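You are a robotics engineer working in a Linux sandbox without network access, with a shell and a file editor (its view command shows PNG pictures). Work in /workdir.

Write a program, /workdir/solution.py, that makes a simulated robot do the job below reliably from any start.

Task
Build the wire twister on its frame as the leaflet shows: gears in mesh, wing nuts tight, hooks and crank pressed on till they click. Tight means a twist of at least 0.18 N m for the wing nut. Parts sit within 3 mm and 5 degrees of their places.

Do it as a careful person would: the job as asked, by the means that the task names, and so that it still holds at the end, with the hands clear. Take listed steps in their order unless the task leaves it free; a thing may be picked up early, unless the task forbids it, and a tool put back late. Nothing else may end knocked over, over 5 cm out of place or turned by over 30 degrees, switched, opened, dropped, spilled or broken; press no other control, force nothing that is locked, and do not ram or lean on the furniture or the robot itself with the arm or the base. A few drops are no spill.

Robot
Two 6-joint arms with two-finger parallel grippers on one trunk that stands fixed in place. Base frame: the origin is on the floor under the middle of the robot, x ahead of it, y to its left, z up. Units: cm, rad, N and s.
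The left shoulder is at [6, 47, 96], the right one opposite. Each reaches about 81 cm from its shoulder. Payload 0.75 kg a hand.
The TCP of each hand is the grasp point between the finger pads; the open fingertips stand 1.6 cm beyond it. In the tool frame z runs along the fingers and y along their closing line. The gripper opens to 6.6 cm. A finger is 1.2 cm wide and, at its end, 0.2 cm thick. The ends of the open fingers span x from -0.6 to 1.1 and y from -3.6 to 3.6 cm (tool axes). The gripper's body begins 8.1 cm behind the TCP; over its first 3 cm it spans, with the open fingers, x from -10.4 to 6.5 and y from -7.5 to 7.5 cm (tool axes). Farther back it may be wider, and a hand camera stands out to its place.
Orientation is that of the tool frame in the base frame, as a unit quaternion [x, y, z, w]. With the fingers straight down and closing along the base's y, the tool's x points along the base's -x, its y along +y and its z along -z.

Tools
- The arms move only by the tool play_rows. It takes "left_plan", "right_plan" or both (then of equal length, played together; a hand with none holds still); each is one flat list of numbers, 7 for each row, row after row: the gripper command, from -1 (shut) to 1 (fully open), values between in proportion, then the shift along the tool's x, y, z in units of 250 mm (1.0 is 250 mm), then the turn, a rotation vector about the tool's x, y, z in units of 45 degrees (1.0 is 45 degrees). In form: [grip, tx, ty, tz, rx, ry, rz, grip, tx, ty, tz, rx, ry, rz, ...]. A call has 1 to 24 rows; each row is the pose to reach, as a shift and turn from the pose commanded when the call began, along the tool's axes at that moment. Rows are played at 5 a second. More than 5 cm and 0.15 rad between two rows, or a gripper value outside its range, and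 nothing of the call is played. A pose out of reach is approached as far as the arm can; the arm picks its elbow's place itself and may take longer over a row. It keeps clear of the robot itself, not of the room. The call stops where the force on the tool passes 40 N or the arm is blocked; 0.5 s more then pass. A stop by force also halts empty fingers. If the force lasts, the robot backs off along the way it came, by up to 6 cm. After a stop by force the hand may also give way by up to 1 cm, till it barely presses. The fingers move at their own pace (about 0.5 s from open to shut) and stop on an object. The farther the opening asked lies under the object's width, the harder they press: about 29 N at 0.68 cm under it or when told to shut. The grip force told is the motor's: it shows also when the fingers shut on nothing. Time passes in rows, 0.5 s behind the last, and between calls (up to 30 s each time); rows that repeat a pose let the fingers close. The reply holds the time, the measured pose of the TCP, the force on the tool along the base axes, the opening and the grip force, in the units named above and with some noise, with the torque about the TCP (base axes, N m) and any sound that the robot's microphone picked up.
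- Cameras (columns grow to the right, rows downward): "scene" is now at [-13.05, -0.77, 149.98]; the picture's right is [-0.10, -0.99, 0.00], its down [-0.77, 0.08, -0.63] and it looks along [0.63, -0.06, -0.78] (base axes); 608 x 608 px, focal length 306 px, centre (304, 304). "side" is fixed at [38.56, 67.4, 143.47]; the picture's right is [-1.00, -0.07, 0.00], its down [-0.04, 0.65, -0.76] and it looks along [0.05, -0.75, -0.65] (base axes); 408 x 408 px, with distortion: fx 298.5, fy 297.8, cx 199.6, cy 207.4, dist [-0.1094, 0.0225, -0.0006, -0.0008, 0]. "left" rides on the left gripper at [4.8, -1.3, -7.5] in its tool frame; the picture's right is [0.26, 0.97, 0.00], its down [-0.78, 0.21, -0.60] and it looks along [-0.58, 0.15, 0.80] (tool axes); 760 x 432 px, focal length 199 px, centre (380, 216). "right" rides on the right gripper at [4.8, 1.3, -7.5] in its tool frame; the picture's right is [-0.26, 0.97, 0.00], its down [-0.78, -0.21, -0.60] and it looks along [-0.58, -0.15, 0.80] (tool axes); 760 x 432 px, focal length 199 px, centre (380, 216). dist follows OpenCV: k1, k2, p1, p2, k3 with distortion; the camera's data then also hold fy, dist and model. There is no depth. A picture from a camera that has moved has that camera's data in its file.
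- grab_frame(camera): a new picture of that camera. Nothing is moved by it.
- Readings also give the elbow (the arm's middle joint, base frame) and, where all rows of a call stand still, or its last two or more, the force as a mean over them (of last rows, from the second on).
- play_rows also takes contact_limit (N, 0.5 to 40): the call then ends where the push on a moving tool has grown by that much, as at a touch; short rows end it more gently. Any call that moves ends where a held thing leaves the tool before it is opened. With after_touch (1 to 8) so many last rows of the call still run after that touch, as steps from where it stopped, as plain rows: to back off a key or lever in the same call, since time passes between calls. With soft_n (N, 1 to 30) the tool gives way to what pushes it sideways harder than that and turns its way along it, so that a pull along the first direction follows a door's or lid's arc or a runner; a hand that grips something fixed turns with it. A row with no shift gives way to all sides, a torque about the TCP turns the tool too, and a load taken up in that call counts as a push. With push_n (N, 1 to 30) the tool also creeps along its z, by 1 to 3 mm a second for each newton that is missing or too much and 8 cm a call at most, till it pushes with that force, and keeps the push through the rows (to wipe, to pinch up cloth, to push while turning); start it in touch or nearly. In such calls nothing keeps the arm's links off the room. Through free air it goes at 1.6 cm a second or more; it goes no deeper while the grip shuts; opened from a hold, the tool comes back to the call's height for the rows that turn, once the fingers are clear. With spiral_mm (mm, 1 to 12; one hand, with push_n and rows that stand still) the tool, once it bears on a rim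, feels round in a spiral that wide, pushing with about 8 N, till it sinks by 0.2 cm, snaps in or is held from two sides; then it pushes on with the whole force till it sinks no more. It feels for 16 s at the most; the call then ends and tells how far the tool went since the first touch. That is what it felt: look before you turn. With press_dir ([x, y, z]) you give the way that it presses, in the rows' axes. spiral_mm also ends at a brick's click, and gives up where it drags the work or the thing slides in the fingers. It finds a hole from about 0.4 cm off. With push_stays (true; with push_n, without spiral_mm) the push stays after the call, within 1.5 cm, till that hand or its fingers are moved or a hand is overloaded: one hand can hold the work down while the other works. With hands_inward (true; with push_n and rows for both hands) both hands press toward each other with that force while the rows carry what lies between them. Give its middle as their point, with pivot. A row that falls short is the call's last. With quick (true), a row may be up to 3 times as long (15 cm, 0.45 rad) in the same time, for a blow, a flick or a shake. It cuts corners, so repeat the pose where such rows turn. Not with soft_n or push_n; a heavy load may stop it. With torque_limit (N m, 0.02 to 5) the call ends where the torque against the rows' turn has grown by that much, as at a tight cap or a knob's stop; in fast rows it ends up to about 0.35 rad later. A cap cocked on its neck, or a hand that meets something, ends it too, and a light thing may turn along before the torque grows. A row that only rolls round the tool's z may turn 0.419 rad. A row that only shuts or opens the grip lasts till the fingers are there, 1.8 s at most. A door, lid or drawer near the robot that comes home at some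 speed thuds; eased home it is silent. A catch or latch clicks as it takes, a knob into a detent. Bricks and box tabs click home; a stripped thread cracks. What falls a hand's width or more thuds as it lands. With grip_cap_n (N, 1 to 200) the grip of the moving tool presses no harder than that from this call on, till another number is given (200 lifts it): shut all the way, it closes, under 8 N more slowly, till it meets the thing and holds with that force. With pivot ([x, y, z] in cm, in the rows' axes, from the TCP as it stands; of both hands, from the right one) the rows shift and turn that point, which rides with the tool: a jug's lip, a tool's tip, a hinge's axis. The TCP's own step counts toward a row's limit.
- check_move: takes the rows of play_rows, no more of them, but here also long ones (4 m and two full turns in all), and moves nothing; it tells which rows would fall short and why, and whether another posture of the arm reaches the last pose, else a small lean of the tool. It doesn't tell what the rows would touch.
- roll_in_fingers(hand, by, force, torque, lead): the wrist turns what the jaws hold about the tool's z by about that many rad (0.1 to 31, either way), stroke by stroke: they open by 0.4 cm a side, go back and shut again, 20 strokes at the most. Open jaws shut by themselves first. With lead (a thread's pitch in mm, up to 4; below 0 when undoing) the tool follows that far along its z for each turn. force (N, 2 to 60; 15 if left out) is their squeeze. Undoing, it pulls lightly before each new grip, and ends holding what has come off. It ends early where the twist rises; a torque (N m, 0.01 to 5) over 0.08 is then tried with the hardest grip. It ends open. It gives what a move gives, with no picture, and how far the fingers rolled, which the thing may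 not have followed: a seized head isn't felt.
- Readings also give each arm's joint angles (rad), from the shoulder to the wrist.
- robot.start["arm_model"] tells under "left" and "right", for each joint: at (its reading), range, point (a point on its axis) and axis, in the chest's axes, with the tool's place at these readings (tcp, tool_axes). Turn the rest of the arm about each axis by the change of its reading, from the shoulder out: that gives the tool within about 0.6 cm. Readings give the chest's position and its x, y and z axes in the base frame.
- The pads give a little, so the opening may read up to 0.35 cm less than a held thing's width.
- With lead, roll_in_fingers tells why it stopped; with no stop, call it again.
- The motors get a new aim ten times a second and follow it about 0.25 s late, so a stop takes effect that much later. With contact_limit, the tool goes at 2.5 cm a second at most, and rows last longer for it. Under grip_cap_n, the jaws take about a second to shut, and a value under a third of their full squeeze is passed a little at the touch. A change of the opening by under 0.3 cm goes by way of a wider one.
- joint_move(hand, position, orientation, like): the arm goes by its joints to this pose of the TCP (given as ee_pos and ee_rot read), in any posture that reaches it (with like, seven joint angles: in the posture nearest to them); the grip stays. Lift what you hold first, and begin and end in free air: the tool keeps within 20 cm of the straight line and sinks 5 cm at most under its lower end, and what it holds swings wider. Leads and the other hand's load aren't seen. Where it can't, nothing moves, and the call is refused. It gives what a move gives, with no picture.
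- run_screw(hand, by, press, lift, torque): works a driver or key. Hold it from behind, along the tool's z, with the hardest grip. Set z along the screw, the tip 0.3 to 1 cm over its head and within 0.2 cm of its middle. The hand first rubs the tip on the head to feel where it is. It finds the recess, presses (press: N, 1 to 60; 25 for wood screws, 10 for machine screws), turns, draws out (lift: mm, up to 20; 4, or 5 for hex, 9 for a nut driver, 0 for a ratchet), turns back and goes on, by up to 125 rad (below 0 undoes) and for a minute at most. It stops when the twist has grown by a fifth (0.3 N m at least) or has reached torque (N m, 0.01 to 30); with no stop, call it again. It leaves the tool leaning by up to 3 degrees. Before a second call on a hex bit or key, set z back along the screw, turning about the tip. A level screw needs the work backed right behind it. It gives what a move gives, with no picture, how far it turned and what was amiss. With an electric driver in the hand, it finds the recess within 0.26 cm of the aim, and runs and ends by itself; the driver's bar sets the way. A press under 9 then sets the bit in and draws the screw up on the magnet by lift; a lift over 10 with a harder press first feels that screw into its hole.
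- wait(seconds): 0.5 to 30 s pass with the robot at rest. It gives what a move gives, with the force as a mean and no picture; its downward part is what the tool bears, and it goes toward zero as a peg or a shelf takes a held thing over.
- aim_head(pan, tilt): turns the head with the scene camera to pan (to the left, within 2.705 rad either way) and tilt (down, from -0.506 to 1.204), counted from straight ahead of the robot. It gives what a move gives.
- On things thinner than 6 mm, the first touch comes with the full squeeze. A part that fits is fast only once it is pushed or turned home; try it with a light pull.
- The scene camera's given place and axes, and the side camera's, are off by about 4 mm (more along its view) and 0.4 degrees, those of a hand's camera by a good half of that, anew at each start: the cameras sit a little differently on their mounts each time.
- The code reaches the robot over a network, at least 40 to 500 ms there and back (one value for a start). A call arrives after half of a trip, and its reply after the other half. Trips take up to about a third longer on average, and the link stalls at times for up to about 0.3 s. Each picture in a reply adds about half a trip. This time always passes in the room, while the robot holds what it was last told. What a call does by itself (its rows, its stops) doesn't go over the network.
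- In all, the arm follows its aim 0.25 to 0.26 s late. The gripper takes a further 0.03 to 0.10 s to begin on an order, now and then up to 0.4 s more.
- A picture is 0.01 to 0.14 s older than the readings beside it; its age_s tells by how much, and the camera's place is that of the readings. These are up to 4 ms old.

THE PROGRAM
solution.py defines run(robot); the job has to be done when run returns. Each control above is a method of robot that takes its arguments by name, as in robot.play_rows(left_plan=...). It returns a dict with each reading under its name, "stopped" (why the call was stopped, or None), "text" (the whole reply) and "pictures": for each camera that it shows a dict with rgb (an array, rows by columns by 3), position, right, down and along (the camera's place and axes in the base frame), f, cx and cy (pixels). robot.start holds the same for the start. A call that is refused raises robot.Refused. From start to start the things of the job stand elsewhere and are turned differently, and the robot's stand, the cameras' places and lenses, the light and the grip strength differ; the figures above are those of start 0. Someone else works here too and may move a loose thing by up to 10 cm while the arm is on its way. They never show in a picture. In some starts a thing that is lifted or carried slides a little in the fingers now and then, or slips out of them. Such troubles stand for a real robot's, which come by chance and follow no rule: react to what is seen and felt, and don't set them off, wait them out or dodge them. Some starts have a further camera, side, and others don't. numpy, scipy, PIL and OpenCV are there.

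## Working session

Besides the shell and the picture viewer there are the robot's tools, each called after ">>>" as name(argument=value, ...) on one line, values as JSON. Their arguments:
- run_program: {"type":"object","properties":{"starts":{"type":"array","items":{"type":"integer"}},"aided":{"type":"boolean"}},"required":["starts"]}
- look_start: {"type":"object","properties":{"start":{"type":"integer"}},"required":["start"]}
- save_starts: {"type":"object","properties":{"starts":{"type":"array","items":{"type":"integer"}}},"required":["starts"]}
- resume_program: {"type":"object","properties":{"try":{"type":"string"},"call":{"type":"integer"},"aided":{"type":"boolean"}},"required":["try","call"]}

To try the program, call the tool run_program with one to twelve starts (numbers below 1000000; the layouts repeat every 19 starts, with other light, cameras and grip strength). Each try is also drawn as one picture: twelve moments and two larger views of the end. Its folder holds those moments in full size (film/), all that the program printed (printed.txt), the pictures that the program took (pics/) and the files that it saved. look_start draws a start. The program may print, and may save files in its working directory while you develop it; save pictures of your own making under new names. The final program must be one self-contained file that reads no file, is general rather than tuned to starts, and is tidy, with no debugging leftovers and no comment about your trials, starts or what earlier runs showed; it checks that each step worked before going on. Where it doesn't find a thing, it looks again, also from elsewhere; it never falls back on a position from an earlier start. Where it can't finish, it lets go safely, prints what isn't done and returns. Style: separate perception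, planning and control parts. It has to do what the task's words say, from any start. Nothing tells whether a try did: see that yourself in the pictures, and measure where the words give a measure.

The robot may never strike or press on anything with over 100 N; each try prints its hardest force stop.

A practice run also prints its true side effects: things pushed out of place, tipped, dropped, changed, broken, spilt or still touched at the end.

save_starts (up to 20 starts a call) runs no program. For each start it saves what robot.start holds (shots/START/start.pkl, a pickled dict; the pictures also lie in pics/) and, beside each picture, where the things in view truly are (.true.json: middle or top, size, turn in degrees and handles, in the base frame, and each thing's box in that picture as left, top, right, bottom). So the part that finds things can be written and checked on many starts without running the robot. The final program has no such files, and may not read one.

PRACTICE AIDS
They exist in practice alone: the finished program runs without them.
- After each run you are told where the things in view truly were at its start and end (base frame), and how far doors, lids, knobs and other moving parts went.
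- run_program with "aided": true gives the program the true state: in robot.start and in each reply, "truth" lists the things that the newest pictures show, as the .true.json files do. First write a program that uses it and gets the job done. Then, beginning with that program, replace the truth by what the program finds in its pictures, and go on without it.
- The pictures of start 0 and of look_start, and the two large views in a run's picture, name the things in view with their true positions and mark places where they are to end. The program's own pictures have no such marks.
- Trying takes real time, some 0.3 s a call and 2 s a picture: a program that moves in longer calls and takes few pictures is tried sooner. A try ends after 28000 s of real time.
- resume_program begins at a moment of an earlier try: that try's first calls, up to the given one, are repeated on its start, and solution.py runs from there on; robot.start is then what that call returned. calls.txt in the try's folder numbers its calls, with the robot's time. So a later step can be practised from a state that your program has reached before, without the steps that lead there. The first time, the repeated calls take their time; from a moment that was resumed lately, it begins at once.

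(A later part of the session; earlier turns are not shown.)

```bash
cd /workdir; cat src/h_control.py src/i_lookout.py
```

```text
# ======================================================================================
# Control: one soft arm
# ======================================================================================

def straight(start, end, step=2.5):
    """Poses along a straight line, the last steps shorter."""
    change = difference(end, start)
    count = int(max(np.linalg.norm(change[:3]) / step, np.linalg.norm(change[3:]) / 0.09)) + 1
    return [nudged(start, share * change) for share in eased(count)]


def eased(count):
    return np.r_[np.arange(1, count), count - 0.3, count] / count


class Arm:
    """Moves the true tool along given poses, making up for the sag and friction of the joints."""
    SAG = np.array([0, 0.045, 0.022, 0.025, 0.025, 0])  # rad for each metre of gravity lever
    FRICTION = np.array([0.002, 0.004, 0.0075, 0.0025, 0.003, 0.0025])  # rad of lag
    LOAD_FRICTION = np.array([0, 0.022, 0, 0, 0, 0])  # more lag for each metre of gravity lever
    STIFFNESS = np.array([75, 280, 300, 65, 70, 30])  # N m / rad
    MAX_ROWS = 24

    def __init__(self, robot, side):
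        self.robot, self.side = robot, side
        self.model = ArmModel(side)
        self.grip = FULL_OPENING
        self.clicked = False
        self.extra_lag = np.zeros((2, 6))  # learnt, for each joint turning up and turning down
        self.take_in(robot.start)
        self.lose_aim()
        self.model.mounts.append(inverse(self.read) @ camera_pose(robot.start["pictures"][side]))

    def take_in(self, reply):
        self.reply = reply
        self.joints = np.array(reply[f"{self.side}_joint angles"])[[0, 1, 3, 4, 5, 6]] * JOINT_SIGNS[self.side]
        self.read = pose(reply[f"{self.side}_ee_pos"], Rotation.from_quat(reply[f"{self.side}_ee_rot"]).as_matrix())
        self.opening = reply[f"{self.side}_opening"]
        self.clicked |= "snap" in reply["text"] or "click" in reply["text"]
        if reply["stopped"] or "out of reach" in reply["text"]:
            self.lose_aim()

    def lose_aim(self):
        """The commanded pose is kept by dead reckoning; after a stop it can only be guessed."""
        self.aim, self.aim_is_known = self.aim_for(solve_joints(self.side, self.read)), False

    @property
    def tool(self):
        return self.model.correction(self.joints) @ self.read

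    def shoot(self):
        picture = self.robot.grab_frame(camera=self.side)["pictures"][self.side]
        if len(self.model.mounts) < 8:
            self.model.mounts.append(inverse(self.read) @ camera_pose(picture))
        return Shot(self.model, picture, self.joints, self.opening)

    def aim_for(self, joints, heading=np.zeros(6), push=None):
        """The pose to command so that joints that turn this way come to these readings and push so."""
        levers = gravity_levers(joints)
        lag = self.FRICTION + self.LOAD_FRICTION * np.abs(levers) + np.where(heading > 0, *self.extra_lag)
        aim = joints - self.SAG * levers + heading * lag
        if push is not None:
            aim = aim + jacobian(joints)[:3].T @ push / 100 / self.STIFFNESS
        return forward(self.side, aim)

    def play(self, aims, **options):
        """Commands these poses, five a second, with further ones where a step is too long."""
        rows, last = [], self.aim
        for aim in aims:
            change = difference(aim, last)
            count = int(max(np.linalg.norm(change[:3]) / 4.8, np.linalg.norm(change[3:]) / 0.145)) + 1
            rows += [nudged(last, change * (k + 1) / count) for k in range(count)]
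            last = aim
        for first in range(0, len(rows), self.MAX_ROWS):
            chunk, plan = rows[first:first + self.MAX_ROWS], []
            for row in chunk:
                step = inverse(self.aim) @ row
                plan += [2 * self.grip / FULL_OPENING - 1, *(step[:3, 3] / 25), *(turn_vector(step) / (np.pi / 4))]
            reply = self.robot.play_rows(**{f"{self.side}_plan": [float(value) for value in plan]}, **options)
            self.aim = chunk[-1]
            self.take_in(reply)
            if reply["stopped"]:
                return False
        return True

    def trace(self, path, pushes=None, dwell=2, **options):
        """Follows a list of joint readings. Without pushes the joints are left relaxed at its end."""
        aims, heading, last = [], np.zeros(6), solve_joints(self.side, self.read)
        for index, joints in enumerate(path):
            heading = np.clip(heading + (joints - last) / 0.001, -1, 1)
            aims.append(self.aim_for(joints, heading, None if pushes is None else pushes[index]))
            last = joints
        aims += aims[-1:] * dwell
        if pushes is None:
            aims.append(self.aim_for(last))
        return self.play(aims, **options), heading

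    def move(self, *goals, step=2.5, **options):
        """Goes through these true poses on straight lines."""
        poses = [tool for start, end in zip((self.tool,) + goals, goals) for tool in straight(start, end, step)]
        return self.trace([self.model.joints_for(tool) for tool in poses], **options)[0]

    def travel(self, goal, height):
        """Goes up to the given height, across by the joints, and down to the goal."""
        up, over = (raised(tool, max(0, height - tool[2, 3])) for tool in (self.tool, goal))
        if not self.aim_is_known:
            self.move(raised(up, 2))
            self.jump(raised(up, 4))
            up = self.tool
        path = [self.model.joints_for(tool) for tool in straight(self.tool, up)]
        start, end = path[-1], self.model.joints_for(over)
        count = int(max(np.linalg.norm(difference(over, up)[:3]) / 3.5, np.abs(end - start).max() / 0.11)) + 1
        for share in eased(count):
            joints = start + share * (end - start)
            tool = self.model.correction(joints) @ forward(self.side, joints)
            if tool[2, 3] < height - 0.3:
                joints = self.model.joints_for(raised(tool, height - tool[2, 3]))
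            path.append(joints)
        path += [self.model.joints_for(tool) for tool in straight(over, goal)]
        if not self.trace(path)[0]:
            raise Setback(f"the {self.side} arm was stopped on its way")

    def jump(self, goal):
        """Goes to a pose in free air by the robot's own joint move, which also resets the aim."""
        aim = self.aim_for(self.model.joints_for(goal))
        like = np.insert(solve_joints(self.side, aim) * JOINT_SIGNS[self.side], 2, 0)
        try:
            reply = self.robot.joint_move(hand=self.side, position=aim[:3, 3].tolist(), like=like.tolist(),
                                          orientation=Rotation.from_matrix(aim[:3, :3]).as_quat().tolist())
        except self.robot.Refused:
            return False
        self.aim, self.aim_is_known = aim, True
        self.take_in(reply)
        return True

    def miss(self, goal):
        return difference(goal, self.tool)

    def height_over(self, goal):
        return -self.miss(goal)[2]

    def settle(self, goal, level=0.08, height=0.2, tries=4):
        """Steps toward a pose close by till the tool is within these distances of it."""
        for tried in range(tries + 1):
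            miss = self.miss(goal)
            if np.linalg.norm(miss[:2]) < level and abs(miss[2]) < height and np.linalg.norm(miss[3:]) < 0.8 * DEG:
                return True
            if tried == tries:
                break
            start, target = solve_joints(self.side, self.read), self.model.joints_for(goal)
            count = int(np.linalg.norm(miss[:3]) / 0.7) + 1
            free, heading = self.trace([start + share * (target - start) for share in eased(count)])
            if not free:
                return False
            short = (target - solve_joints(self.side, self.read)) * heading
            for row, sign in enumerate((1, -1)):
                self.extra_lag[row] += 0.2 * np.clip(short, -0.006, 0.006) * (heading * sign > 0.5)
            self.extra_lag = np.clip(self.extra_lag, -0.01, 0.012)
        return False

    def lower(self, goal, force, step=0.25, dwell=3):
        """Goes slowly to a pose below, and ends pressing down with this force."""
        path = [self.model.joints_for(tool) for tool in straight(self.tool, goal, step)]
        rise = np.arange(1, int(force / 2.5) + 2)
        pushes = [0 * UP] * len(path) + [-force * UP * share for share in rise / rise[-1]]
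        return self.trace(path + path[-1:] * len(rise), pushes, dwell)[0]

    def wiggle(self, middle, radius, force, twist=0.0, pivot=None):
        """Rubs round a pose while pressing down, and turns to and fro about an upright through the pivot."""
        pivot = middle[:3, 3] if pivot is None else pivot
        path, pushes = [], []
        for index in range(1, 19):
            share, along = min(index / 2, 1, (18 - index) / 2), about_z(index * np.pi / 4)
            swung = spun(middle, pivot, twist * np.sin(index * np.pi / 9))
            path.append(self.model.joints_for(shifted(swung, share * radius * along[:, 0])))
            pushes.append(force * (0.3 * share * along[:, 1] - UP))
        return self.trace(path, pushes)[0]

    def relax(self):
        self.trace([solve_joints(self.side, self.read)], dwell=0)

    def set_grip(self, opening):
        self.grip = float(np.clip(opening, 0, FULL_OPENING))
        self.play([self.aim] * 2)


# ======================================================================================
# Control: the hand in touch with the work
# ======================================================================================

class Hand(Arm):
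    """An arm that fits parts. A seat is the tool's pose when the part that it holds is home."""
    DRAG_LIFT = 6.5  # N; somewhat less than the frame weighs
    DRAG_PUSH = 12.0

    def holds(self, kind, tolerance=0.5):
        return self.grip == 0 and abs(self.opening - kind.width + 0.1) < tolerance

    def enter(self, seat, depth, twist=0.0, pivot=None):
        """Lowers the held part into the mouth of its place; returns whether it has found its way in."""
        self.settle(raised(seat, depth + 0.4), 0.08, 0.25, 5)
        note("mouth miss", self.miss(raised(seat, depth + 0.4)))
        self.lower(raised(seat, depth - 0.25), 1.0)
        note("lowered", self.miss(raised(seat, depth)))
        for radius in (0.1, 0.2):
            if self.height_over(seat) > depth - 0.22:
                self.wiggle(raised(seat, self.height_over(seat) - 0.15), radius, 1.5, twist, pivot)
                note("rubbed", self.miss(raised(seat, depth)))
        return self.height_over(seat) <= depth - 0.22

    def slide_in(self, seat, depth, twist=0.0, pivot=None):
        """Lowers the held part into or onto its place; returns whether it got there."""
        if not self.enter(seat, depth, twist / 3, pivot):
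            return False
        self.lower(seat, 1.5)
        note("pressed", self.miss(seat))
        for radius in (0.05, 0.12):
            if self.height_over(seat) > 0.2:
                self.wiggle(raised(seat, self.height_over(seat) - 0.2), radius, 2.5, twist, pivot)
                self.lower(seat, 2)
                note("wiggled", self.miss(seat))
        return self.height_over(seat) < 0.3

    def snap_on(self, seat, depth):
        """Presses the held part on till it clicks; returns whether it did."""
        self.clicked = False
        if self.enter(seat, depth):
            for force in (3, 6, 10, 15, 20, 25):
                if self.clicked or not self.lower(seat, force):
                    break
                note("pressed", force, self.miss(seat), self.opening)
        return self.clicked

    def start_thread(self, seat, pivot):
        """Sets the held wing nut on its stud and turns it till the thread takes; returns whether it sits there."""
        self.settle(raised(seat, NUTS.depth + 0.45), 0.06, 0.25, 8)
        self.lower(raised(seat, NUTS.depth - 0.25), 1.5)
        note("on stud", self.miss(seat))
        resting = raised(seat, self.height_over(seat) - 0.1)
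        path = [self.model.joints_for(spun(resting, pivot, -angle)) for angle in NUTS.swing * eased(10)]
        self.trace(path, [-2 * UP] * len(path))
        note("swung", self.miss(spun(seat, pivot, -NUTS.swing)))
        return self.height_over(seat) < NUTS.depth + 0.35

    def drag(self, goal):
        """Slides what the hand holds over the table, easing its weight and learning the push that this takes."""
        stage, pushed, push = self.tool, 0 * UP, 8 * unit(self.miss(goal)[:3] * LEVEL)
        for _ in range(int(spacing(stage, goal) / 2.4) + 5):
            if spacing(self.tool, goal) < 1.2:
                break
            stage = between(stage, goal, min(1, 2.4 / (spacing(stage, goal) + 1e-6)))
            path = [self.model.joints_for(tool) for tool in straight(self.tool, stage, 0.5)]
            pushes = np.linspace(pushed, push + self.DRAG_LIFT * UP, len(path) + 1)[1:]
            free = self.trace(path, pushes, dwell=3)[0]
            note("drawn", self.miss(stage), push, self.opening)
            if free:
                pushed, push = pushes[-1], push + 0.8 * self.miss(stage)[:3] * LEVEL
                push = push * min(1, self.DRAG_PUSH / np.linalg.norm(push))
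            else:
                self.aim = self.read
                stage, pushed, push = shifted(goal, -self.miss(goal)[:3] * LEVEL), 0 * UP, 0.85 * push
        self.relax()

    def let_go(self, kind):
        self.relax()
        self.set_grip(kind.width + SPARE_OPENING)
        self.move(raised(self.tool, max(3.0, kind.height - kind.tips + 1)), step=1.2)


class Fork:
    """Turns a wing nut by its wings, with a finger on either side of its hub."""
    WIDE, NARROW = 5.2, 2.4  # the openings at which the fingers pass the wings, and push them
    PLAY = 48 * DEG  # the roll from square to the wings till the fingers meet them
    SNUG, TIGHT = 0.125, 0.25  # N m; tight is well over what is asked

    def __init__(self, hand, place):
        self.hand, self.position = hand, place[:3, 3].copy()
        self.azimuth, self.tilt = bearing(hand.side, self.position), fork_tilt(hand.model, self.position, 24 * DEG)
        if self.tilt is None:
            raise Setback("the wing nut is out of reach")
        self.roll = wrap(self.azimuth - yaw_of(place) + 45 * DEG, np.pi) - 45 * DEG

    def tool(self, roll):
        return fork_pose(self.position, self.azimuth, self.tilt, roll)

    def sweep(self, end, step, **options):
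        """Rolls to this angle; returns whether it got there unhindered."""
        rolls = self.roll + (end - self.roll) * eased(int(abs(end - self.roll) / step) + 1)
        self.roll = end
        return self.hand.trace([self.hand.model.joints_for(self.tool(roll)) for roll in rolls], **options)[0]

    def approach(self):
        self.hand.grip = self.WIDE
        above = raised(self.tool(self.roll), 2.5)
        self.hand.travel(above, above[2, 3])

    def engage(self):
        ready = self.hand.settle(self.tool(self.roll), 0.15, 0.3, 6)
        if ready:
            self.hand.set_grip(self.NARROW)
        return ready

    def withdraw(self):
        """Lifts the fingers off; returns whether the last sweep had ended at its twist."""
        firm = "torque" in str(self.hand.reply["stopped"])
        note("fork", self.roll / DEG, self.hand.miss(self.tool(self.roll)), self.hand.reply[self.hand.side + "_moment"][2])
        self.hand.set_grip(self.WIDE)
        self.hand.move(raised(self.hand.tool, 3.5))
        return firm

    def run_down(self, lowest):
        """Turns the nut, half a turn at a stroke; returns whether it has become snug."""
        self.approach()
        for _ in range(16):
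            square = self.roll
            if not (self.engage() and self.sweep(np.pi / 2 + self.PLAY / 2, 0.12, torque_limit=self.SNUG)):
                break
            sunk = THREAD_PITCH * max(self.roll - square - self.PLAY, 0) / (2 * np.pi)
            self.position[2] = max(self.position[2] - sunk, lowest)
            self.hand.set_grip(self.WIDE)
            self.sweep(self.roll - self.PLAY - np.pi, 0.14)
        return self.withdraw()

    def draw_tight(self):
        """Turns the snug nut slowly on; returns whether it has become tight."""
        self.approach()
        if self.engage() and self.sweep(self.roll + self.PLAY / 2, 0.13):
            self.sweep(self.roll + self.PLAY / 2 + 30 * DEG, 0.05, torque_limit=self.TIGHT)
        return self.withdraw()


# ======================================================================================
# The job: looking
# ======================================================================================

class Lookout:
    """Takes the cameras to where they are needed, and keeps the bench's record true to what they show."""
    # Azimuth off the arm's bearing, tilt and roll (degrees) and distance of the looks at the bare frame.
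    FRAME_LOOKS = ((0, 30, 0, 22), (0, 20, 40, 20), (0, 12, 0, 19), (0, 20, -40, 20),
                   (-28, 38, 0, 18), (0, 40, 0, 16), (28, 38, 0, 18))
    # Each hand's lane (y) over the bench, and the x and tilt (degrees) of its looks along it.
    LANES = {"right": -29, "left": 19}
    LANE_LOOKS = ((38, 0), (48, 7), (57, 20))

    def __init__(self, robot, hands, bench):
        self.robot, self.hands, self.bench = robot, hands, bench

    def park(self, hand):
        table = self.bench.table
        spot = np.array([32, 42 * np.sign(SHOULDERS[hand.side][1]), table + 26])
        if np.linalg.norm(hand.tool[:3, 3] - spot) > 3:
            if hand.tool[2, 3] < table + 17:
                hand.move(raised(hand.tool, table + 18 - hand.tool[2, 3]))
            goal = pose(spot, hand_rotation(bearing(hand.side, spot), 0))
            if not hand.jump(goal):
                hand.travel(goal, table + 18)

    def use(self, side):
        """The hand of this side, after the other has made way."""
        for hand in self.hands.values():
            if hand.side != side:
                self.park(hand)
        return self.hands.get(side)

    def look(self, hand, target, rotation, distance):
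        hand.travel(viewing_pose(hand.model, target, rotation, distance), self.bench.safe_height())
        return hand.shoot().view()

    def look_aslant(self, hand, target, azimuth, tilt, distance):
        return self.look(hand, target, hand_rotation(bearing(hand.side, target) + azimuth * DEG, tilt * DEG), distance)

    def find_frame(self):
        self.use(None)
        for pan in (0.0, -0.3, 0.3):
            self.robot.aim_head(pan=pan, tilt=0.85)
            picture = self.robot.grab_frame(camera="scene")["pictures"]["scene"]
            finds = search(FRAME, View(picture, camera_pose(picture)), self.bench.table + BOARD_HEIGHT, np.inf, 1, 4)
            note("scene", [find.score for find in finds])
            if finds and finds[0].score > 0.55:
                return finds[0].place
        raise Setback("the frame was not found")

    def calibrate(self):
        """Finds the frame, and from pictures of it the errors of both arms."""
        calibration = Calibration([hand.model for hand in self.hands.values()], self.find_frame())
        middle = apply(calibration.frame, (0, -1, 0))
        for side in self.hands:
            hand, used = self.use(side), 0
            for azimuth, tilt, roll, distance in self.FRAME_LOOKS:
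                rotation = hand_rotation(bearing(side, middle) + azimuth * DEG, tilt * DEG) @ about_z(roll * DEG)
                hand.travel(viewing_pose(hand.model, middle, rotation, distance), self.bench.table + 11)
                shot = hand.shoot()
                if not used:
                    calibration.fit_fingers(shot)
                used += calibration.add(shot)
            if used < 5:
                raise Setback(f"the {side} camera did not see the frame well enough")
        agreement = calibration.finish()
        note("calibrated", agreement, calibration.frame[:3, 3], yaw_of(calibration.frame) / DEG)
        if agreement < 0.55:
            raise Setback("the pictures of the frame do not agree")
        self.bench.frame = calibration.frame
        self.bench.table = calibration.frame[2, 3] - BOARD_HEIGHT

    def survey(self):
        """Looks over the bench from above, and from further lanes till every loose part has been seen well."""
        bench, sighted = self.bench, []
        kinds = [kind for kind in KINDS if bench.wanted(kind)]
        for offset in (0, 10, -10):
            for side, y in self.LANES.items():
                hand = self.use(side)
                hand.grip = 0
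                for x, tilt in self.LANE_LOOKS:
                    tool = pose((x, y + offset, bench.table + 20), hand_rotation(0, tilt * DEG))
                    hand.travel(within_reach(hand.model, tool), bench.table + 19)
                    sighted += sight_parts(hand.shoot().view(), bench, kinds)
            bench.set_stock(take_stock(sighted, bench))
            note("stock", [(p.kind.shape.name[:6], *p.place[:2, 3].round(1), round(p.score, 2)) for p in bench.loose])
            if not any(map(bench.lacks, kinds)) and all(part.score > 0.7 for part in bench.loose):
                return

    def track_frame(self, view, reach=1.2, swing=6 * DEG, least=0.3):
        """Brings the frame's place up to date; returns whether the view shows it."""
        find = sight_frame(self.bench.shape(), view, self.bench.frame, reach, swing)
        note("frame", find.score, difference(find.place, self.bench.frame), draw=(self.bench.shape(), view, find.place))
        if find.score > least:
            self.bench.frame = find.place
        return find.score > least

    def seek_frame(self):
        """Looks for the frame from farther off, with one hand after the other."""
        nearer = nearer_side(self.bench.frame)
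        for side in sorted(self.hands, key=lambda side: side != nearer):
            hand = self.use(side)
            for azimuth in (0, 25):
                view = self.look_aslant(hand, self.bench.frame[:3, 3], azimuth, 25, 24)
                if self.track_frame(view, 1.5, 20 * DEG, 0.4) or self.track_frame(view, 11, 30 * DEG, 0.35):
                    return
        raise Setback("the frame is out of sight")

    def confirm(self, part, views, reach, least):
        """Brings a loose part's place up to date from close views, of which the last has to show it."""
        shape, before = part.kind.shape, part.place
        turns = np.arange(-9, 10, 3) * DEG if shape.period and len(views) == 1 else (0,)
        place = locate(shape, views[-1], part.place, reach, turns).place
        if len(views) > 1:
            place = fit_place(shape, views, place, [0.3, 0.3, 0.1, 0.002, 0.002, 0.1 if shape.period else 1e-4])
        note("look" if len(views) == 1 else "hover", rate(shape, views[-1], place, 0.5), difference(place, before), draw=(shape, views[-1], place))
        if rate(shape, views[-1], place, 0.5) < least:
            self.bench.mistaken.append(part)
            raise Setback(f"a {shape.name} is not where it was seen")
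        part.place = place

    def sight_held(self, hand, transfer, doubt):
        """The held part's pose in the tool's axes, and the view that shows it."""
        kind = transfer.part.kind
        if not hand.holds(kind):
            raise Setback(f"a {kind.shape.name} has slipped out of the fingers")
        shot = hand.shoot()
        shot.opening = max(shot.opening, kind.width)
        view, tool = shot.view(), shot.tool()
        find = sight_held(kind.shape, view, tool, transfer.held, doubt)
        note("held", hand.opening, find.score, difference(find.place, tool @ transfer.held), draw=(kind.shape, view, find.place))
        return inverse(tool) @ find.place, view

    def sight_mesh(self, view):
        """Brings the large gear's turn up to date, if the view shows it."""
        large = self.bench.fitted(LARGE_GEARS)
        find = locate(LARGE_GEAR, view, self.bench.frame @ large.place, 0.1, np.arange(-9, 10, 2) * DEG)
        note("large", find.score, difference(find.place, self.bench.frame @ large.place), draw=(LARGE_GEAR, view, find.place))
        if find.score > 0.5:
            large.place = pose(large.place[:3, 3], (inverse(self.bench.frame) @ find.place)[:3, :3])

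    def sight_slot(self, hand, slot, near=True):
        """The place, in the frame's axes, of the part on this slot's axis; None if no view shows one.

        Where the hand is near, the first view is from where it stands.
        """
        bench, kind = self.bench, slot.kind
        for azimuth in (None, 0, 25)[not near:]:
            target = (bench.frame @ bench.seat(slot))[:3, 3]
            view = hand.shoot().view() if azimuth is None else self.look_aslant(hand, target, azimuth, 30, 15)
            self.track_frame(view)
            if kind in MESHING:
                self.sight_mesh(view)
            find = sight_seated(kind, view, bench.frame @ bench.seat(slot))
            note("slot", find.score, difference(find.place, bench.frame @ bench.seat(slot)), draw=(kind.shape, view, find.place))
            if find.score > (0.28 if kind is SLEEVES else 0.5):
                place = inverse(bench.frame) @ find.place
                return pose((*slot.spot, max(place[2, 3], slot.height)), about_z(yaw_of(place)))
        return None

    def free_spots(self, side, radius):
        """Bare spots of the table between the arms, the most open first."""
        bench, hand, middle = self.bench, self.use(side), np.array([40.0, -2, self.bench.table])
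        hand.grip = 0
        spots = middle + square_grid(10, 1.0)
        bare = np.max([bare_table(self.look_aslant(hand, middle + (0, y, 0), 0, 10, 26), spots, radius)
                       for y in (4, -4)], axis=0)
        room = gaps(spots - 9 * UP, np.vstack([bench.pillars(), bench.board() + (0, 0, 3, 0)]))
        return distinct([Find(free, pose(spot)) for spot, free, share in zip(spots, room, bare)
                         if share > 0.95 and free > radius], 3.5)
```

```bash
cd /workdir; cat src/j_job.py dev.py; cat build.sh res.sh lg.sh ov.py off.py ds.py
```

```text
# ======================================================================================
# The job: the leaflet's steps
# ======================================================================================

class Job:
    """Takes the steps in their order, checks each one, and begins it anew after a setback."""
    TRIES = 4

    def __init__(self, robot):
        self.hands = {side: Hand(robot, side) for side in SHOULDERS}
        self.models = [hand.model for hand in self.hands.values()]
        self.bench = Bench()
        self.lookout = Lookout(robot, self.hands, self.bench)
        self.carried = None  # the transfer whose part is in a hand
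        self.done = []

    def grip(self, transfer):
        """Closes the fingers on the part; returns the hand."""
        part, kind, hand = transfer.part, transfer.part.kind, self.lookout.use(transfer.side)
        note("PLAN", kind.shape.name, transfer.side, np.array([transfer.tilt, wrap(transfer.pick_turn + yaw_of(part.place)), transfer.place_azimuth]) / DEG, transfer.cost, part.place[:3, 3])
        hand.grip = kind.width + SPARE_OPENING
        views = [self.lookout.look(hand, raised(part.place, kind.tips)[:3, 3], transfer.grasp()[:3, :3], 17)]
        self.lookout.confirm(part, views, 1.0, 0.52)
        hover = min(kind.height - kind.tips, 2.6) + 0.9
        hand.move(raised(transfer.grasp(), hover + 1), raised(transfer.grasp(), hover))
        self.lookout.confirm(part, views + [hand.shoot().view()], 0.4, 0.4)
        hand.settle(raised(transfer.grasp(), hover - 0.5), 0.15, 0.4, 2)
        if not hand.settle(transfer.grasp(), 0.15, 0.18, 12):
            tips = apply(hand.tool, np.vstack(on_fingers(FINGER_TIP[:1], hand.opening)))
            self.bench.bumps = np.vstack([self.bench.bumps, np.insert(tips + UP, 2, 0.5, axis=1)])
            raise Setback(f"the fingers do not get round a {kind.shape.name}")
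        hand.set_grip(0)
        transfer.held = inverse(hand.tool) @ part.place
        note("closed", hand.opening, hand.miss(transfer.grasp()), transfer.held[:3, 3])
        transfer.held[1, 3] = 0
        if not hand.holds(kind, 0.35):
            raise Setback(f"the fingers have missed a {kind.shape.name}")
        return hand

    def pick(self, transfer):
        hand = self.grip(transfer)
        self.bench.loose.remove(transfer.part)
        self.carried = transfer
        hand.move(raised(hand.tool, 2.2), step=0.8)
        return hand

    def release(self):
        transfer, self.carried = self.carried, None
        self.hands[transfer.side].let_go(transfer.part.kind)

    def set_down(self, place):
        """Sets the carried part on the table, or back into its stand."""
        transfer, hand = self.carried, self.hands[self.carried.side]
        kind = transfer.part.kind
        depth = kind.depth if place[2, 3] > self.bench.table + 0.35 else 0
        hand.travel(raised(place @ inverse(transfer.held), depth + 1.4), self.bench.safe_height())
        seat = place @ inverse(self.lookout.sight_held(hand, transfer, 0.15)[0])
        if depth:
            hand.slide_in(seat, depth)
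        else:
            hand.lower(seat, 1.5)
        self.bench.loose.append(Part(kind, place))
        self.release()

    def fetch(self, slot):
        """Picks up a part for the slot, after passing one from hand to hand if need be."""
        bench, kind = self.bench, slot.kind
        goal, keyed = bench.frame @ bench.seat(slot), kind in KEYED
        if not bench.stock(kind):
            raise Setback(f"no {kind.shape.name} is to be found")
        transfer = best_transfer(self.models, bench, bench.stock(kind), goal, keyed, kind.swing)
        taker, giver = sorted(self.models, key=lambda model: model.side != nearer_side(goal))
        if transfer is None or (kind is NUTS and transfer.tilt > 20 * DEG and transfer.side == giver.side):
            spots = self.lookout.free_spots(giver.side, max(kind.radius + 1, 3))
            first, stop = plan_relay(giver, taker, bench, kind, spots, goal, keyed)
            note("relay at", stop[:3, 3])
            self.pick(first)
            self.set_down(first.arrival(stop))
            transfer = best_transfer(self.models, bench, bench.stock(kind), goal, keyed, kind.swing)
        if transfer is None:
            raise Setback(f"no hand can bring a {kind.shape.name} to its place")
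        self.pick(transfer)

    def insert(self, slot):
        """Puts the carried part into or onto its place, and lets go of it there."""
        bench, kind, transfer = self.bench, slot.kind, self.carried
        hand, twist = self.hands[transfer.side], kind.shape.period / 3 if kind in MESHING else 2 * DEG * (kind is COVERS)
        goal = transfer.arrival(bench.frame @ bench.seat(slot))
        hand.travel(raised(goal @ inverse(transfer.held), kind.depth + 1.4), bench.safe_height())
        for doubt in (0.2, 0.08, 0.3, 0.0):
            held, view = self.lookout.sight_held(hand, transfer, doubt)
            if not self.lookout.track_frame(view, least=0.18 if kind is COVERS else 0.3):
                raise Setback("the frame is not where it was")
            if kind in MESHING:
                self.lookout.sight_mesh(view)
            goal = transfer.arrival(bench.frame @ bench.seat(slot))
            seat = goal @ inverse(held)
            if kind is NUTS:
                home = hand.start_thread(seat, goal[:3, 3])
            elif kind in CLICKING:
                home = hand.snap_on(seat, kind.depth)
            else:
                home = hand.slide_in(seat, kind.depth, twist, goal[:3, 3])
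            if home:
                return self.release()
            hand.relax()
            hand.move(raised(seat, kind.depth + 1.2), step=0.8)
        raise Setback(f"the {slot.name} does not go into its place")

    def accept(self, slot, place):
        """Records the part that was seen at this place as built, if it is low enough there."""
        kind = slot.kind
        if place is None or place[2, 3] > slot.height + (kind.depth + 0.25 if kind is NUTS else 0.45):
            return False
        self.bench.built[slot] = Part(kind, place if kind is NUTS else pose((*slot.spot, slot.height), place[:3, :3]))
        return True

    def install(self, slot):
        """Fills the slot. A part that is unaccounted for is first looked for there, and then on the bench."""
        bench, kind, place = self.bench, slot.kind, None
        if bench.lacks(kind):
            hand = self.lookout.use(nearer_side(bench.frame @ bench.seat(slot)))
            place = self.lookout.sight_slot(hand, slot, near=False)
            if kind not in CLICKING and self.accept(slot, place):
                return
        if place is not None:
            bench.loose.append(Part(kind, bench.frame @ place))
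        elif bench.stale or bench.lacks(kind):
            self.lookout.survey()
        self.fetch(slot)
        hand = self.hands[self.carried.side]
        self.insert(slot)
        if not self.accept(slot, self.lookout.sight_slot(hand, slot)):
            raise Setback(f"the {slot.name} has not stayed in its place")

    def draw_frame(self, goal):
        """Slides the frame over the table to this place, by the knob of its cover."""
        bench, cover = self.bench, self.bench.fitted(COVERS).place
        for _ in range(3):
            if spacing(bench.frame, goal) < 2.2:
                return
            shift = (goal - bench.frame)[:3, 3] * LEVEL
            knob = Part(COVERS, bench.frame @ cover)
            transfer = best_transfer(self.models, bench, [knob], shifted(knob.place, shift), True)
            if transfer is None:
                break
            hand = self.grip(transfer)
            start = hand.tool @ transfer.held
            hand.drag(shifted(hand.tool, shift))
            bench.frame = shifted(bench.frame, (hand.tool @ transfer.held - start)[:3, 3] * LEVEL)
            hand.let_go(COVERS)
            if not self.lookout.track_frame(hand.shoot().view(), 1.5, 20 * DEG):
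                self.lookout.seek_frame()
            note("frame off its goal", difference(bench.frame, goal))
        if spacing(bench.frame, goal) > 3:
            raise Setback("the frame does not slide to its place")

    def tighten(self, slot):
        """Starts the wing nut on its stud, runs it down till it meets the cover, and draws it tight."""
        bench, snug = self.bench, False
        if slot not in bench.built:
            self.install(slot)
        hand = self.lookout.use(nearer_side(bench.frame @ bench.seat(slot)))
        for _ in range(6):
            fork = Fork(hand, bench.frame @ bench.built.pop(slot).place)
            firm = fork.draw_tight() if snug else fork.run_down(bench.frame[2, 3] + slot.height)
            if not self.accept(slot, self.lookout.sight_slot(hand, slot)):
                raise Setback(f"the {slot.name} is not on its stud")
            low = bench.built[slot].place[2, 3] < slot.height + 0.2
            if firm and low and snug:
                return
            snug = low and (firm or snug)
        raise Setback(f"the {slot.name} does not get tight")

    def fit(self, slot):
        """One step of the leaflet. For a wing nut that is far off, the frame is drawn near and then back."""
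        if slot.kind is NUTS:
            home = self.bench.frame
            self.attempt(self.draw_frame, working_place(self.models, self.bench, slot))
            self.attempt(self.tighten, slot)
            self.attempt(self.draw_frame, home)
        else:
            self.attempt(self.install, slot)
        self.done.append(slot)

    def free_hands(self):
        """Puts back a part that is still carried, and lets go of anything else."""
        if self.carried and self.hands[self.carried.side].holds(self.carried.part.kind):
            self.set_down(self.carried.part.place)
        self.carried = None
        for hand in self.hands.values():
            if hand.grip == 0 and hand.opening > 0.3:
                hand.relax()
                hand.set_grip(hand.opening + SPARE_OPENING)

    def attempt(self, step, *arguments):
        """Takes a step; after a setback it frees the hands, looks for the frame and begins the step again."""
        for tried in range(self.TRIES):
            try:
                if tried:
                    self.free_hands()
                if tried and self.bench.frame is not None:
                    self.lookout.seek_frame()
                return step(*arguments)
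            except Setback as setback:
                self.bench.stale = True
                if tried == self.TRIES - 1:
                    raise
                note("SETBACK", setback)
                print(f"Setback: {setback}.")

    def steps(self):
        return ([(self.attempt, self.lookout.calibrate), (self.attempt, self.lookout.survey)]
                + [(self.fit, slot) for slot in SLOTS])

    def build(self):
        for step, *arguments in self.steps():
            step(*arguments)

    def leave(self):
        """Lets go, clears the hands away, and tells what is not done."""
        try:
            self.free_hands()
            self.lookout.use(None)
        except Setback as setback:
            print(f"The hands are not parked: {setback}.")
        undone = [slot.name for slot in SLOTS if slot not in self.done]
        print(f"Not done: {', '.join(undone)}." if undone else "The wire twister is built.")


def run(robot):
    job = Job(robot)
    try:
        job.build()
    except (Setback, robot.Refused) as setback:
        print(f"Giving up: {setback}.")
    finally:
        job.leave()


# ---------------- development hooks (not part of the final program) ----------------
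import resource as _res, pickle as _pk, traceback as _tb, time as _time
np.set_printoptions(precision=2, suppress=True, linewidth=220)
_LOG = open("log.txt", "w"); _N = [0, 0]; _JOB = []; _SHOTS = []; _MOVES = []; _TRUTH = []; _ALL = []; RESUME = None; STOP = 99
def _fmt(a):
    if isinstance(a, np.ndarray) and a.shape == (6,): return "[%.1f %.1f %.1f mm %.1f %.1f %.1f deg]" % (*(a[:3] * 10), *(a[3:] / DEG))
    if isinstance(a, (float, np.floating)): return "%.2f" % a
    if isinstance(a, (list, tuple)): return "(" + " ".join(map(_fmt, a)) + ")"
    return str(a)
def note(*a, draw=None):
    tag = ""
    if draw is not None:
        shape, view, place = draw; _N[1] += 1; tag = " #%d" % _N[1]
        uv, _ = view.normals(*seen_contour(shape, inverse(view.camera) @ place))
        h = int(np.clip(np.abs(uv - np.median(uv, 0)).max() + 16, 40, 160)); c = np.clip(np.median(uv, 0), 0, view.image.shape[1::-1]).round().astype(int); o = c - h; s = 240 / (2 * h)
        im = cv2.copyMakeBorder(np.clip(view.image, 0, 255).astype("u1")[..., ::-1], 200, 200, 200, 200, 0)[o[1] + 200:o[1] + 200 + 2 * h, o[0] + 200:o[0] + 200 + 2 * h]
        im = cv2.resize((255 * (im / 255.) ** .8).astype("u1"), (240, 240), interpolation=cv2.INTER_CUBIC)
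        for p, ok in zip(uv, view.shows(uv)):
            x, y = ((p - o) * s).astype(int)
            if 0 <= x < 240 and 0 <= y < 240: im[y:y + 2, x:x + 1] = (255, 0, 255) if ok else (255, 255, 0)
        im = im[::-1, ::-1].copy(); cv2.putText(im, "%d %s" % (_N[1], a[0]), (2, 12), 0, .42, (0, 255, 255), 1); cv2.imwrite("d%03d.png" % _N[1], im)
        _SHOTS.append(dict(n=_N[1], tag=a[0], shape=shape.name, place=place, camera=view.camera, call=getattr(view, "call", None), side=getattr(view, "side", None), opening=getattr(view, "opening", None)))
        near = [t for t in _TRUTH if "centre" in t and np.linalg.norm(np.array(t["centre"][:2]) - place[:2, 3]) < 2 and shape.name.split()[-1] in t["name"]]
        if near: t = near[0]; tag += " T(%.1f %.1f %.1f mm yaw %.0f tilt %s)" % (*(10 * (np.r_[t["centre"][:2], t["foot_top_z"][0]] - place[:3, 3])), wrap(t["yaw"] * DEG - yaw_of(place), shape.period or 1e-6) / DEG, t["tilt"])
    _LOG.write("c%d " % _N[0] + " ".join(map(_fmt, a)) + tag + "\n"); _LOG.flush()
class _Counted:
    def __init__(s, r): s._r = r; s.start = r.start; s.Refused = r.Refused
    def __getattr__(s, k):
        f = getattr(s._r, k)
        def g(**kw):
            _N[0] += 1; r = f(**kw)
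            extra = [l for l in r.get("text", "").split("\n") if l and not l.startswith(("left_", "right_", "chest", "head", "time", "truth", "stops so far")) and "joints allow" not in l and k != "grab_frame"]
            if r.get("truth"):
                _TRUTH[:] = r["truth"]; _ALL.append((_N[0], r["truth"]))
            if extra: note("  TEXT", k, " | ".join(extra)[:400])
            if "pictures" in r and k == "grab_frame":
                for p in r["pictures"].values(): p["call"] = _N[0]
            return r
        return g
_view = Shot.view
def _shot_view(s):
    v = _view(s); v.call, v.side, v.opening = s.picture.get("call"), s.model.side, s.opening; return v
Shot.view = _shot_view
_trace = Arm.trace
def _tr(s, path, pushes=None, dwell=2, **k):
    q0 = solve_joints(s.side, s.read); r = _trace(s, path, pushes, dwell, **k)
    _MOVES.append(dict(call=_N[0], side=s.side, q0=q0, target=path[-1], n=len(path), q=solve_joints(s.side, s.read), heading=r[1], push=None if pushes is None else pushes[-1], lag=s.extra_lag.copy(), aim=solve_joints(s.side, s.aim), t=s.reply["time"]))
    return r
Arm.trace = _tr
_init = Job.__init__
def _jinit(s, robot): _JOB.append(s); _init(s, robot)
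Job.__init__ = _jinit
import io as _io
_CONST = {id(v): k for k, v in list(globals().items()) if isinstance(v, (Kind, Shape))}; _CONST.update({id(v): 'SLOTS[%d]' % i for i, v in enumerate(SLOTS)})
_CLS = {k: v for k, v in list(globals().items()) if isinstance(v, type) and v.__module__ == Job.__module__}
class _P(_pk.Pickler):
    def persistent_id(s, o):
        if isinstance(o, _Counted): return "robot"
        if isinstance(o, type) and _CLS.get(o.__name__) is o: return o.__name__
        return _CONST.get(id(o))
def _save(job, index):
    for a in job.hands.values(): a.reply = {k: v for k, v in a.reply.items() if k != "pictures"}
    with open("ck%02d.pkl" % index, "wb") as f: _P(f).dump((_N[0], index, job.__dict__))
    note("CHECKPOINT", index, "t=%.0f cpu=%.0f rss=%d" % (max(a.reply["time"] for a in job.hands.values()), _time.process_time(), _res.getrusage(0).ru_maxrss / 1000))
def _load(robot, blob):
    class U(_pk.Unpickler):
        def persistent_load(s, k): return robot if k == "robot" else eval(k)
    return U(_io.BytesIO(blob)).load()
def _resumed(robot):
    import base64, zlib
    _N[0], index, state = _load(robot, zlib.decompress(base64.b64decode(RESUME)))
    job = Job.__new__(Job); job.__dict__.update(state); _JOB.append(job)
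    return job, index + 1
def _run(robot):
    job, first = _resumed(robot) if RESUME else (Job(robot), 0)
    try:
        for index, (step, *arguments) in enumerate(job.steps()):
            if first <= index <= STOP:
                step(*arguments); _save(job, index)
    except Setback as e: note("GAVE UP", e); print("Giving up:", e)
    if STOP == 99: job.leave()
def run(robot):
    try:
        (globals().get("experiment") or _run)(_Counted(robot))
    except Exception:
        note(_tb.format_exc()); print(_tb.format_exc()[-300:])
    finally:
        j = _JOB[0]
        _pk.dump(dict(truth=_ALL, shots=_SHOTS, moves=_MOVES, frame=j.bench.frame, models={k: (a.model.errors, a.model.mounts) for k, a in j.hands.items()}), open("dev.pkl", "wb"))

def brief(arm, look=True):
    if not look: return ""
    arm.shoot(); near = arm.tool[:2, 3]
    return " ".join("%s %s %s z%s" % (n, t["centre"][:2], t["yaw"], t["foot_top_z"][0]) for n, r in (("nut", 4), ("cover", 14)) for t in _TRUTH if n in t["name"] and np.linalg.norm(np.array(t["centre"][:2]) - near) < r)
#!/bin/bash
# ./build.sh [dev files...]: concatenates src/*.py (+ extras) into solution.py; lib.py is always the plain one
cd /workdir; cat src/[a-z]_*.py > lib.py; cat lib.py "$@" > solution.py
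#!/bin/bash
# ./res.sh RUN INDEX [STOP] [extra files]: builds solution.py to resume after checkpoint INDEX of RUN; prints the call number
cd /workdir; run=$1; i=$(printf %02d $2); stop=${3:-99}; shift; shift; shift
python3 -c "
import base64,zlib
print('RESUME = %r; STOP = $stop'%base64.b64encode(zlib.compress(open('runs/$run/ck$i.pkl','rb').read())).decode())" > /tmp/resume_blob.py
./build.sh dev.py /tmp/resume_blob.py "$@"; grep "CHECKPOINT $((10#$i))\b" runs/$run/log.txt
#!/bin/bash
# ./lg.sh RUN [from-call] [to-call]: compact log
awk -v a=${2:-0} -v b=${3:-99999} '{n=substr($1,2)+0; if ($1 !~ /^c[0-9]+$/ || (n>=a && n<=b)) print}' /workdir/runs/$1/log.txt | grep -v "stock" | sed 's/ -\?0\.[0-3] -\?0\.[0-3] -\?0\.[0-3] deg//g; s/ mm\]/]/g; s/ mm yaw -\?0 tilt 0//; s/  */ /g; s/-0\.0\b/0/g; s/\b0\./\./g' | cut -c1-220
"""ov.py RUN:n,n ... -> montage of dev overlays; pic(run,call) = file of the picture of that call"""
import sys,glob,cv2,os
from mont import mont
def pics(run):
    calls=[l.split() for l in open(f'/workdir/runs/{run}/calls.txt') if l[0].isdigit()]
    g=[int(l[0]) for l in calls if 'grab_frame' in ' '.join(l)]
    fs=[f for f in sorted(glob.glob(f'/workdir/runs/{run}/pics/*.png'),key=lambda f:int(os.path.basename(f).split('_')[0])) if not os.path.basename(f).startswith('000')]
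    return dict(zip(g,fs))
if __name__=='__main__':
    ims=[]
    for a in sys.argv[2:]:
        r,n=a.split(':');r=r.replace('_','_start') if 'start' not in r else r
        for k in n.split(','):
            if k[0]=='c': ims.append(cv2.imread(pics(r)[int(k[1:])])[::-1,::-1].copy())
            else: ims.append(cv2.imread(f'/workdir/runs/{r}/d{int(k):03d}.png'))
    mont(ims,'/workdir/v/a.png',int(sys.argv[1]),flip=False)
"""offline helpers"""
import sys,pickle,glob,time;sys.path.insert(0,'/workdir')
from lib import *
from mont import mont,zoom
np.set_printoptions(precision=2,suppress=True,linewidth=200)
def old_log(run):
    L=pickle.load(open(f'/workdir/runs/{run}/log.pkl','rb'))
    F={s:sorted(glob.glob(f'/workdir/runs/{run}/pics/*_{s}.png'),key=lambda f:int(f.split('/')[-1].split('_')[0])) for s in('left','right')}
    out=[]
    for d in L:
        if 'pic' in d:
            s=d['side'];d['file']=F[s][d['n']];d['pic']['rgb']=cv2.imread(d['file'])[...,::-1]
            d['q']=np.array(d[s+'_joint angles'])[[0,1,3,4,5,6]]*JOINT_SIGNS[s]
            d['read']=pose(d[s+'_ee_pos'],Rotation.from_quat(d[s+'_ee_rot']).as_matrix());d['given']=camera_pose(d['pic']);d['op']=d[s+'_opening'];out.append(d)
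        elif 'scene' in d: out.append(d)
    return out
def draw(view,items,half=40,s=4,centre=None,rgb=None,gamma=1,text=None,flip=True):
    """items: (shape,place in world)"""
    im=np.clip(view.image if rgb is None else rgb,0,255).astype('u1')[...,::-1]
    C=[view.normals(*seen_contour(sh,inverse(view.camera)@pl)) for sh,pl in items]
    hx,hy=(half,half) if np.isscalar(half) else half
    c=np.clip((C[0][0].mean(0) if centre is None else np.array(centre)),0,im.shape[1::-1]).round().astype(int)
    o=c-[hx,hy];P=400
    im=cv2.copyMakeBorder(im,P,P,P,P,0)[o[1]+P:o[1]+P+2*hy,o[0]+P:o[0]+P+2*hx]
    im=cv2.resize((255*(im/255.)**gamma).astype('u1'),None,fx=s,fy=s,interpolation=cv2.INTER_CUBIC)
    for uv,n in C:
        for p,ok in zip(uv,view.shows(uv)):
            cv2.circle(im,tuple(int(v) for v in np.clip((p-o)*s-.5,-99,9999).round()),1,(255,0,255) if ok else (255,255,0),-1)
    if flip and view.image.shape[1]==760: im=im[::-1,::-1].copy()
    if text: cv2.putText(im,text,(2,12),0,.42,(0,255,255),1)
    return im
def show(ims,cols,out='/workdir/v/a.png'): mont(ims,out,cols,flip=False)
def start0_views():
    M,frame=pickle.load(open('/tmp/cal11.pkl','rb'))[0];out={}
    for run in('009','010','011'):
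        for i,d in enumerate(e for e in old_log(run+'_start0') if 'pic' in e):
            d['v']=View(d['pic'],M[d['side']].camera(d['q'],d['given']));out[int(run),i]=d
    return out,M,frame
def rectify(v,c,w=2,z0=-.5,z1=4.5,s=60,axis=None,top=False,gamma=.8):
    c=np.array(c,float);d=unit(np.r_[(c-v.camera[:3,3])[:2],0]);e=np.cross(d,UP) if axis is None else np.array(axis,float)
    up=np.cross(UP,e) if top else UP
    X,Z=np.meshgrid(np.arange(-w,w,1/s),np.arange(z1,z0,-1/s));uv=v.project(c+X[...,None]*e+Z[...,None]*up).astype('f4')-.5
    im=cv2.remap(v.raw if hasattr(v,'raw') else v.image,uv,None,cv2.INTER_CUBIC);im=(255*(np.clip(im,0,255)/255)**gamma).astype('u1')[...,::-1].copy()
    for x in np.arange(np.ceil(-w*2)/2,w,.5):
        for z in np.arange(np.ceil(z0*2)/2,z1,.5): cv2.circle(im,(int((x+w)*s),int((z1-z)*s)),2 if x%1==0 and z%1==0 else 1,(0,0,255) if x and z else (255,0,255),-1)
    for z in np.arange(np.ceil(z0),z1):cv2.putText(im,'%d'%z,(1,int((z1-z)*s)+4),0,.4,(0,255,255),1)
    return im
import json
def run_views(run):
    """the noted views of a dev run, with the fingers hidden"""
    d=pickle.load(open(f'/workdir/runs/{run}/dev.pkl','rb'));M={}
    for s,(e,m) in d['models'].items(): M[s]=ArmModel(s);M[s].errors=e;M[s].mounts=m
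    calls=[l.split() for l in open(f'/workdir/runs/{run}/calls.txt') if l[0].isdigit()]
    fs=sorted(glob.glob(f'/workdir/runs/{run}/pics/*.png'),key=lambda f:int(f.split('/')[-1].split('_')[0]))
    J={f:json.load(open(f[:-3]+'json')) for f in fs};out=[]
    for s in d['shots']:
        if not s['side']: continue
        c=[f for f in fs if s['side'] in f and not f.split('/')[-1].startswith('000')]
        grabs=[int(l[0]) for l in calls if l[-1]=='grab_frame' or 'grab_frame' in l]
        allf=[f for f in fs if not f.split('/')[-1].startswith('000')]
        f=allf[len(allf)-len(grabs)+grabs.index(s['call'])]
        if s['side'] not in f: continue
        p=dict(J[f]);p['rgb']=cv2.imread(f)[...,::-1];v=View(p,s['camera'])
        v.hide([apply(inverse(M[s['side']].mount()),h) for h in hand_hulls(s['opening'])]);s['v']=v;s['file']=f;out.append(s)
    return out,d
"""survey pictures of dev runs, with the truth of their layout"""
from off import *
import lib,io,os
def checkpoint(run,i):
    class U(pickle.Unpickler):
        def persistent_load(s,k): return None if k=='robot' else eval(k,vars(lib))
    return U(open(f'/workdir/runs/{run}/ck{i:02d}.pkl','rb')).load()[2]
NAMES={'flanged bush':BUSHES,'large gear':LARGE_GEARS,'crank gear':CRANK_GEARS,'small gear':SMALL_GEARS,'spacer sleeve':SLEEVES,'gear cover':COVERS,'wing nut':NUTS,'wire hook':HOOKS,'twister crank':CRANKS}
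def layout_truth(n):
    out=[]
    for f in glob.glob(f'/workdir/shots/{n%19}/**/*.true.json',recursive=True):
        t=json.load(open(f)); t=t if isinstance(t,list) else t['things']
        for e in t:
            if 'centre' in e and not any(np.allclose(e['centre'],o['centre'],atol=.3) for o in out): out.append(e)
    return out
def hand_files(run): return [f for f in sorted(glob.glob(f'/workdir/runs/{run}/pics/*.png'),key=lambda f:int(os.path.basename(f).split('_')[0])) if ('left' in f or 'right' in f) and not os.path.basename(f).startswith('000')]
def shot_of(f,models,opening=0):
    p=json.load(open(f[:-3]+'json'));p['rgb']=cv2.imread(f)[...,::-1];side='left' if 'left' in f else 'right';m=models[side]
    read=camera_pose(p)@inverse(m.mount()@inverse(m.mount_error()))
    return Shot(m,p,solve_joints(side,read),opening)
def survey_shots(run):
    ck=checkpoint(run,0);models={s:a.model for s,a in ck['arms'].items()};out=[]
    for f in hand_files(run)[14:]:
        s=shot_of(f,models);s.file=f
        if abs(s.tool()[2,3]-ck['bench'].table-20)>1.5: break
        out.append(s)
    return out,ck['bench']
```

```bash
cd /workdir; for s in 36 38 41; do echo == $s; grep -n -B4 -A6 "left the tool" runs/033_start$s/log.txt | grep -v stock | cut -c1-260; done; ls runs | tail -30; ls runs/033_start36 | grep -v "^d[0-9]"
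```

```text
== 36
75-c181 PLAN large gear right [27.   21.94 40.76] 0.56 [ 67.34 -22.29  74.63]
76-c183 look 1.13 [1.1 0.4 0.0 mm -0.0 -0.0 0.0 deg] #33 T(-1.5 -1.5 -0.3 mm yaw 0 tilt 0)
77-c185 hover 1.19 [-0.3 -0.3 0.5 mm -0.0 -0.0 -0.1 deg] #34 T(-1.2 -1.2 -0.8 mm yaw 0 tilt 0)
78-c188 closed 1.06 [0.3 0.0 1.1 mm 0.1 0.0 0.1 deg] [1.59 0.   3.85]
79:c190   TEXT play_rows stopped in row 17 (right hand): the held thing left the tool; the commanded pose is now the measured one
80-c190 SETBACK the right arm was stopped on its way
81-c194 frame 0.73 [-0.5 0.4 0.0 mm 0.0 0.0 0.1 deg] #35
82-c196 frame 0.73 [0.4 -0.3 0.0 mm 0.0 0.0 0.0 deg] #36
83-c196 slot 0.08 [-1.4 0.9 -0.0 mm -0.0 -0.0 4.1 deg] #37 T(8.8 -4.0 -10.3 mm yaw -5 tilt 29)
84-c198 frame 0.73 [-0.2 0.1 0.0 mm -0.0 0.0 -0.1 deg] #38
85-c198 slot 0.04 [0.6 2.3 0.0 mm -0.0 -0.0 17.2 deg] #39 T(6.9 -5.5 -10.3 mm yaw 1 tilt 29)
== 38
145-c277 pressed [-0.6 0.8 0.3 mm 0.1 -0.1 -0.1 deg]
146-c281 frame 0.49 [-0.1 -0.1 0.0 mm -0.0 0.0 -0.2 deg] #73
147-c281 slot 0.50 [-0.2 0.0 0.0 mm 0.0 0.0 0.0 deg] #74 T(3.4 -1.0 -0.3 mm yaw 0 tilt 0)
148-c281 CHECKPOINT 12 t=624 cpu=124 rss=326
149:c282   TEXT play_rows stopped in row 4 (left hand): the held thing left the tool; the commanded pose is now the measured one
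150-c282 SETBACK the left arm was stopped on its way
151-c286 frame 0.68 [-0.6 0.3 0.0 mm 0.0 -0.0 1.1 deg] #75
154-c317 relay at [30.   -3.   74.03]
155-c317 PLAN sleeve left [  0.   -23.23 -64.36] 0.00 [46.51 29.61 74.03]
== 41
20-c96 PLAN bush right [30.   63.43 37.69] 0.74 [35.79 12.55 74.66]
21-c98 look 0.66 [0.2 2.1 0.0 mm 0.0 -0.0 0.0 deg] #7 T(-1.0 -5.6 -0.6 mm yaw 0 tilt 0)
22-c100 hover 0.81 [-0.6 -0.5 0.5 mm 0.0 -0.0 -0.0 deg] #8 T(-0.5 -5.2 -1.2 mm yaw 0 tilt 0)
23-c103 closed 1.86 [-0.8 -0.3 -0.1 mm 0.1 0.1 0.1 deg] [1.2  0.07 2.69]
24:c105   TEXT play_rows stopped in row 8 (right hand): the held thing left the tool; the commanded pose is now the measured one
25-c105 SETBACK the right arm was stopped on its way
26-c109 frame 0.90 [-0.4 -0.4 0.0 mm 0.0 0.0 0.1 deg] #9
27-c111 frame 0.93 [0.1 0.2 -0.0 mm -0.0 -0.0 -0.4 deg] #10
28-c111 slot 0.27 [2.0 2.4 0.0 mm 0.0 -0.0 -0.0 deg] #11
29-c113 frame 0.83 [0.1 0.3 -0.0 mm 0.0 -0.0 0.1 deg] #12
30-c113 slot 0.20 [-2.4 2.5 0.0 mm -0.0 -0.0 -0.0 deg] #13
--
75-c300 PLAN bush left [ 36.    18.09 -47.84] 1.07 [37.83 27.18 74.66]
76-c303 look 0.83 [-2.4 -1.3 -0.0 mm -0.0 0.0 0.0 deg] #30 T(3.1 -1.5 -0.6 mm yaw 0 tilt 0)
77-c305 hover 0.84 [0.3 0.7 -0.2 mm -0.0 0.0 0.0 deg] #31 T(2.8 -2.2 -0.4 mm yaw 0 tilt 0)
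78-c309 closed 1.88 [0.6 -0.9 0.3 mm -0.2 -0.1 -0.0 deg] [ 1.24 -0.12  2.64]
79:c311   TEXT play_rows stopped in row 8 (left hand): the held thing left the tool; the commanded pose is now the measured one
80-c311 SETBACK the left arm was stopped on its way
81-c315 frame 0.84 [-0.7 -0.5 -0.0 mm 0.0 0.0 0.1 deg] #32
82-c317 frame 0.80 [0.5 0.5 0.0 mm 0.0 -0.0 -0.0 deg] #33
83-c317 slot 0.09 [-2.9 -1.7 -0.0 mm 0.0 -0.0 0.0 deg] #34
84-c319 frame 0.81 [-0.3 -0.0 -0.0 mm 0.0 0.0 0.0 deg] #35
85-c319 slot 0.16 [-2.1 2.3 -0.0 mm -0.0 0.0 -0.0 deg] #36
026_start0
027_start0
028_start0
029_start0
030_start0
031_start20
031_start21
031_start22
031_start23
031_start24
031_start25
031_start26
031_start27
031_start28
031_start29
031_start30
031_start31
032_start0
033_start32
033_start33
033_start34
033_start35
033_start36
033_start37
033_start38
033_start39
033_start40
033_start41
033_start42
033_start43
calls.txt
ck00.pkl
ck01.pkl
ck02.pkl
ck03.pkl
ck04.pkl
ck05.pkl
ck06.pkl
dev.pkl
film
film.png
log.txt
pics
printed.txt
solution.py
```

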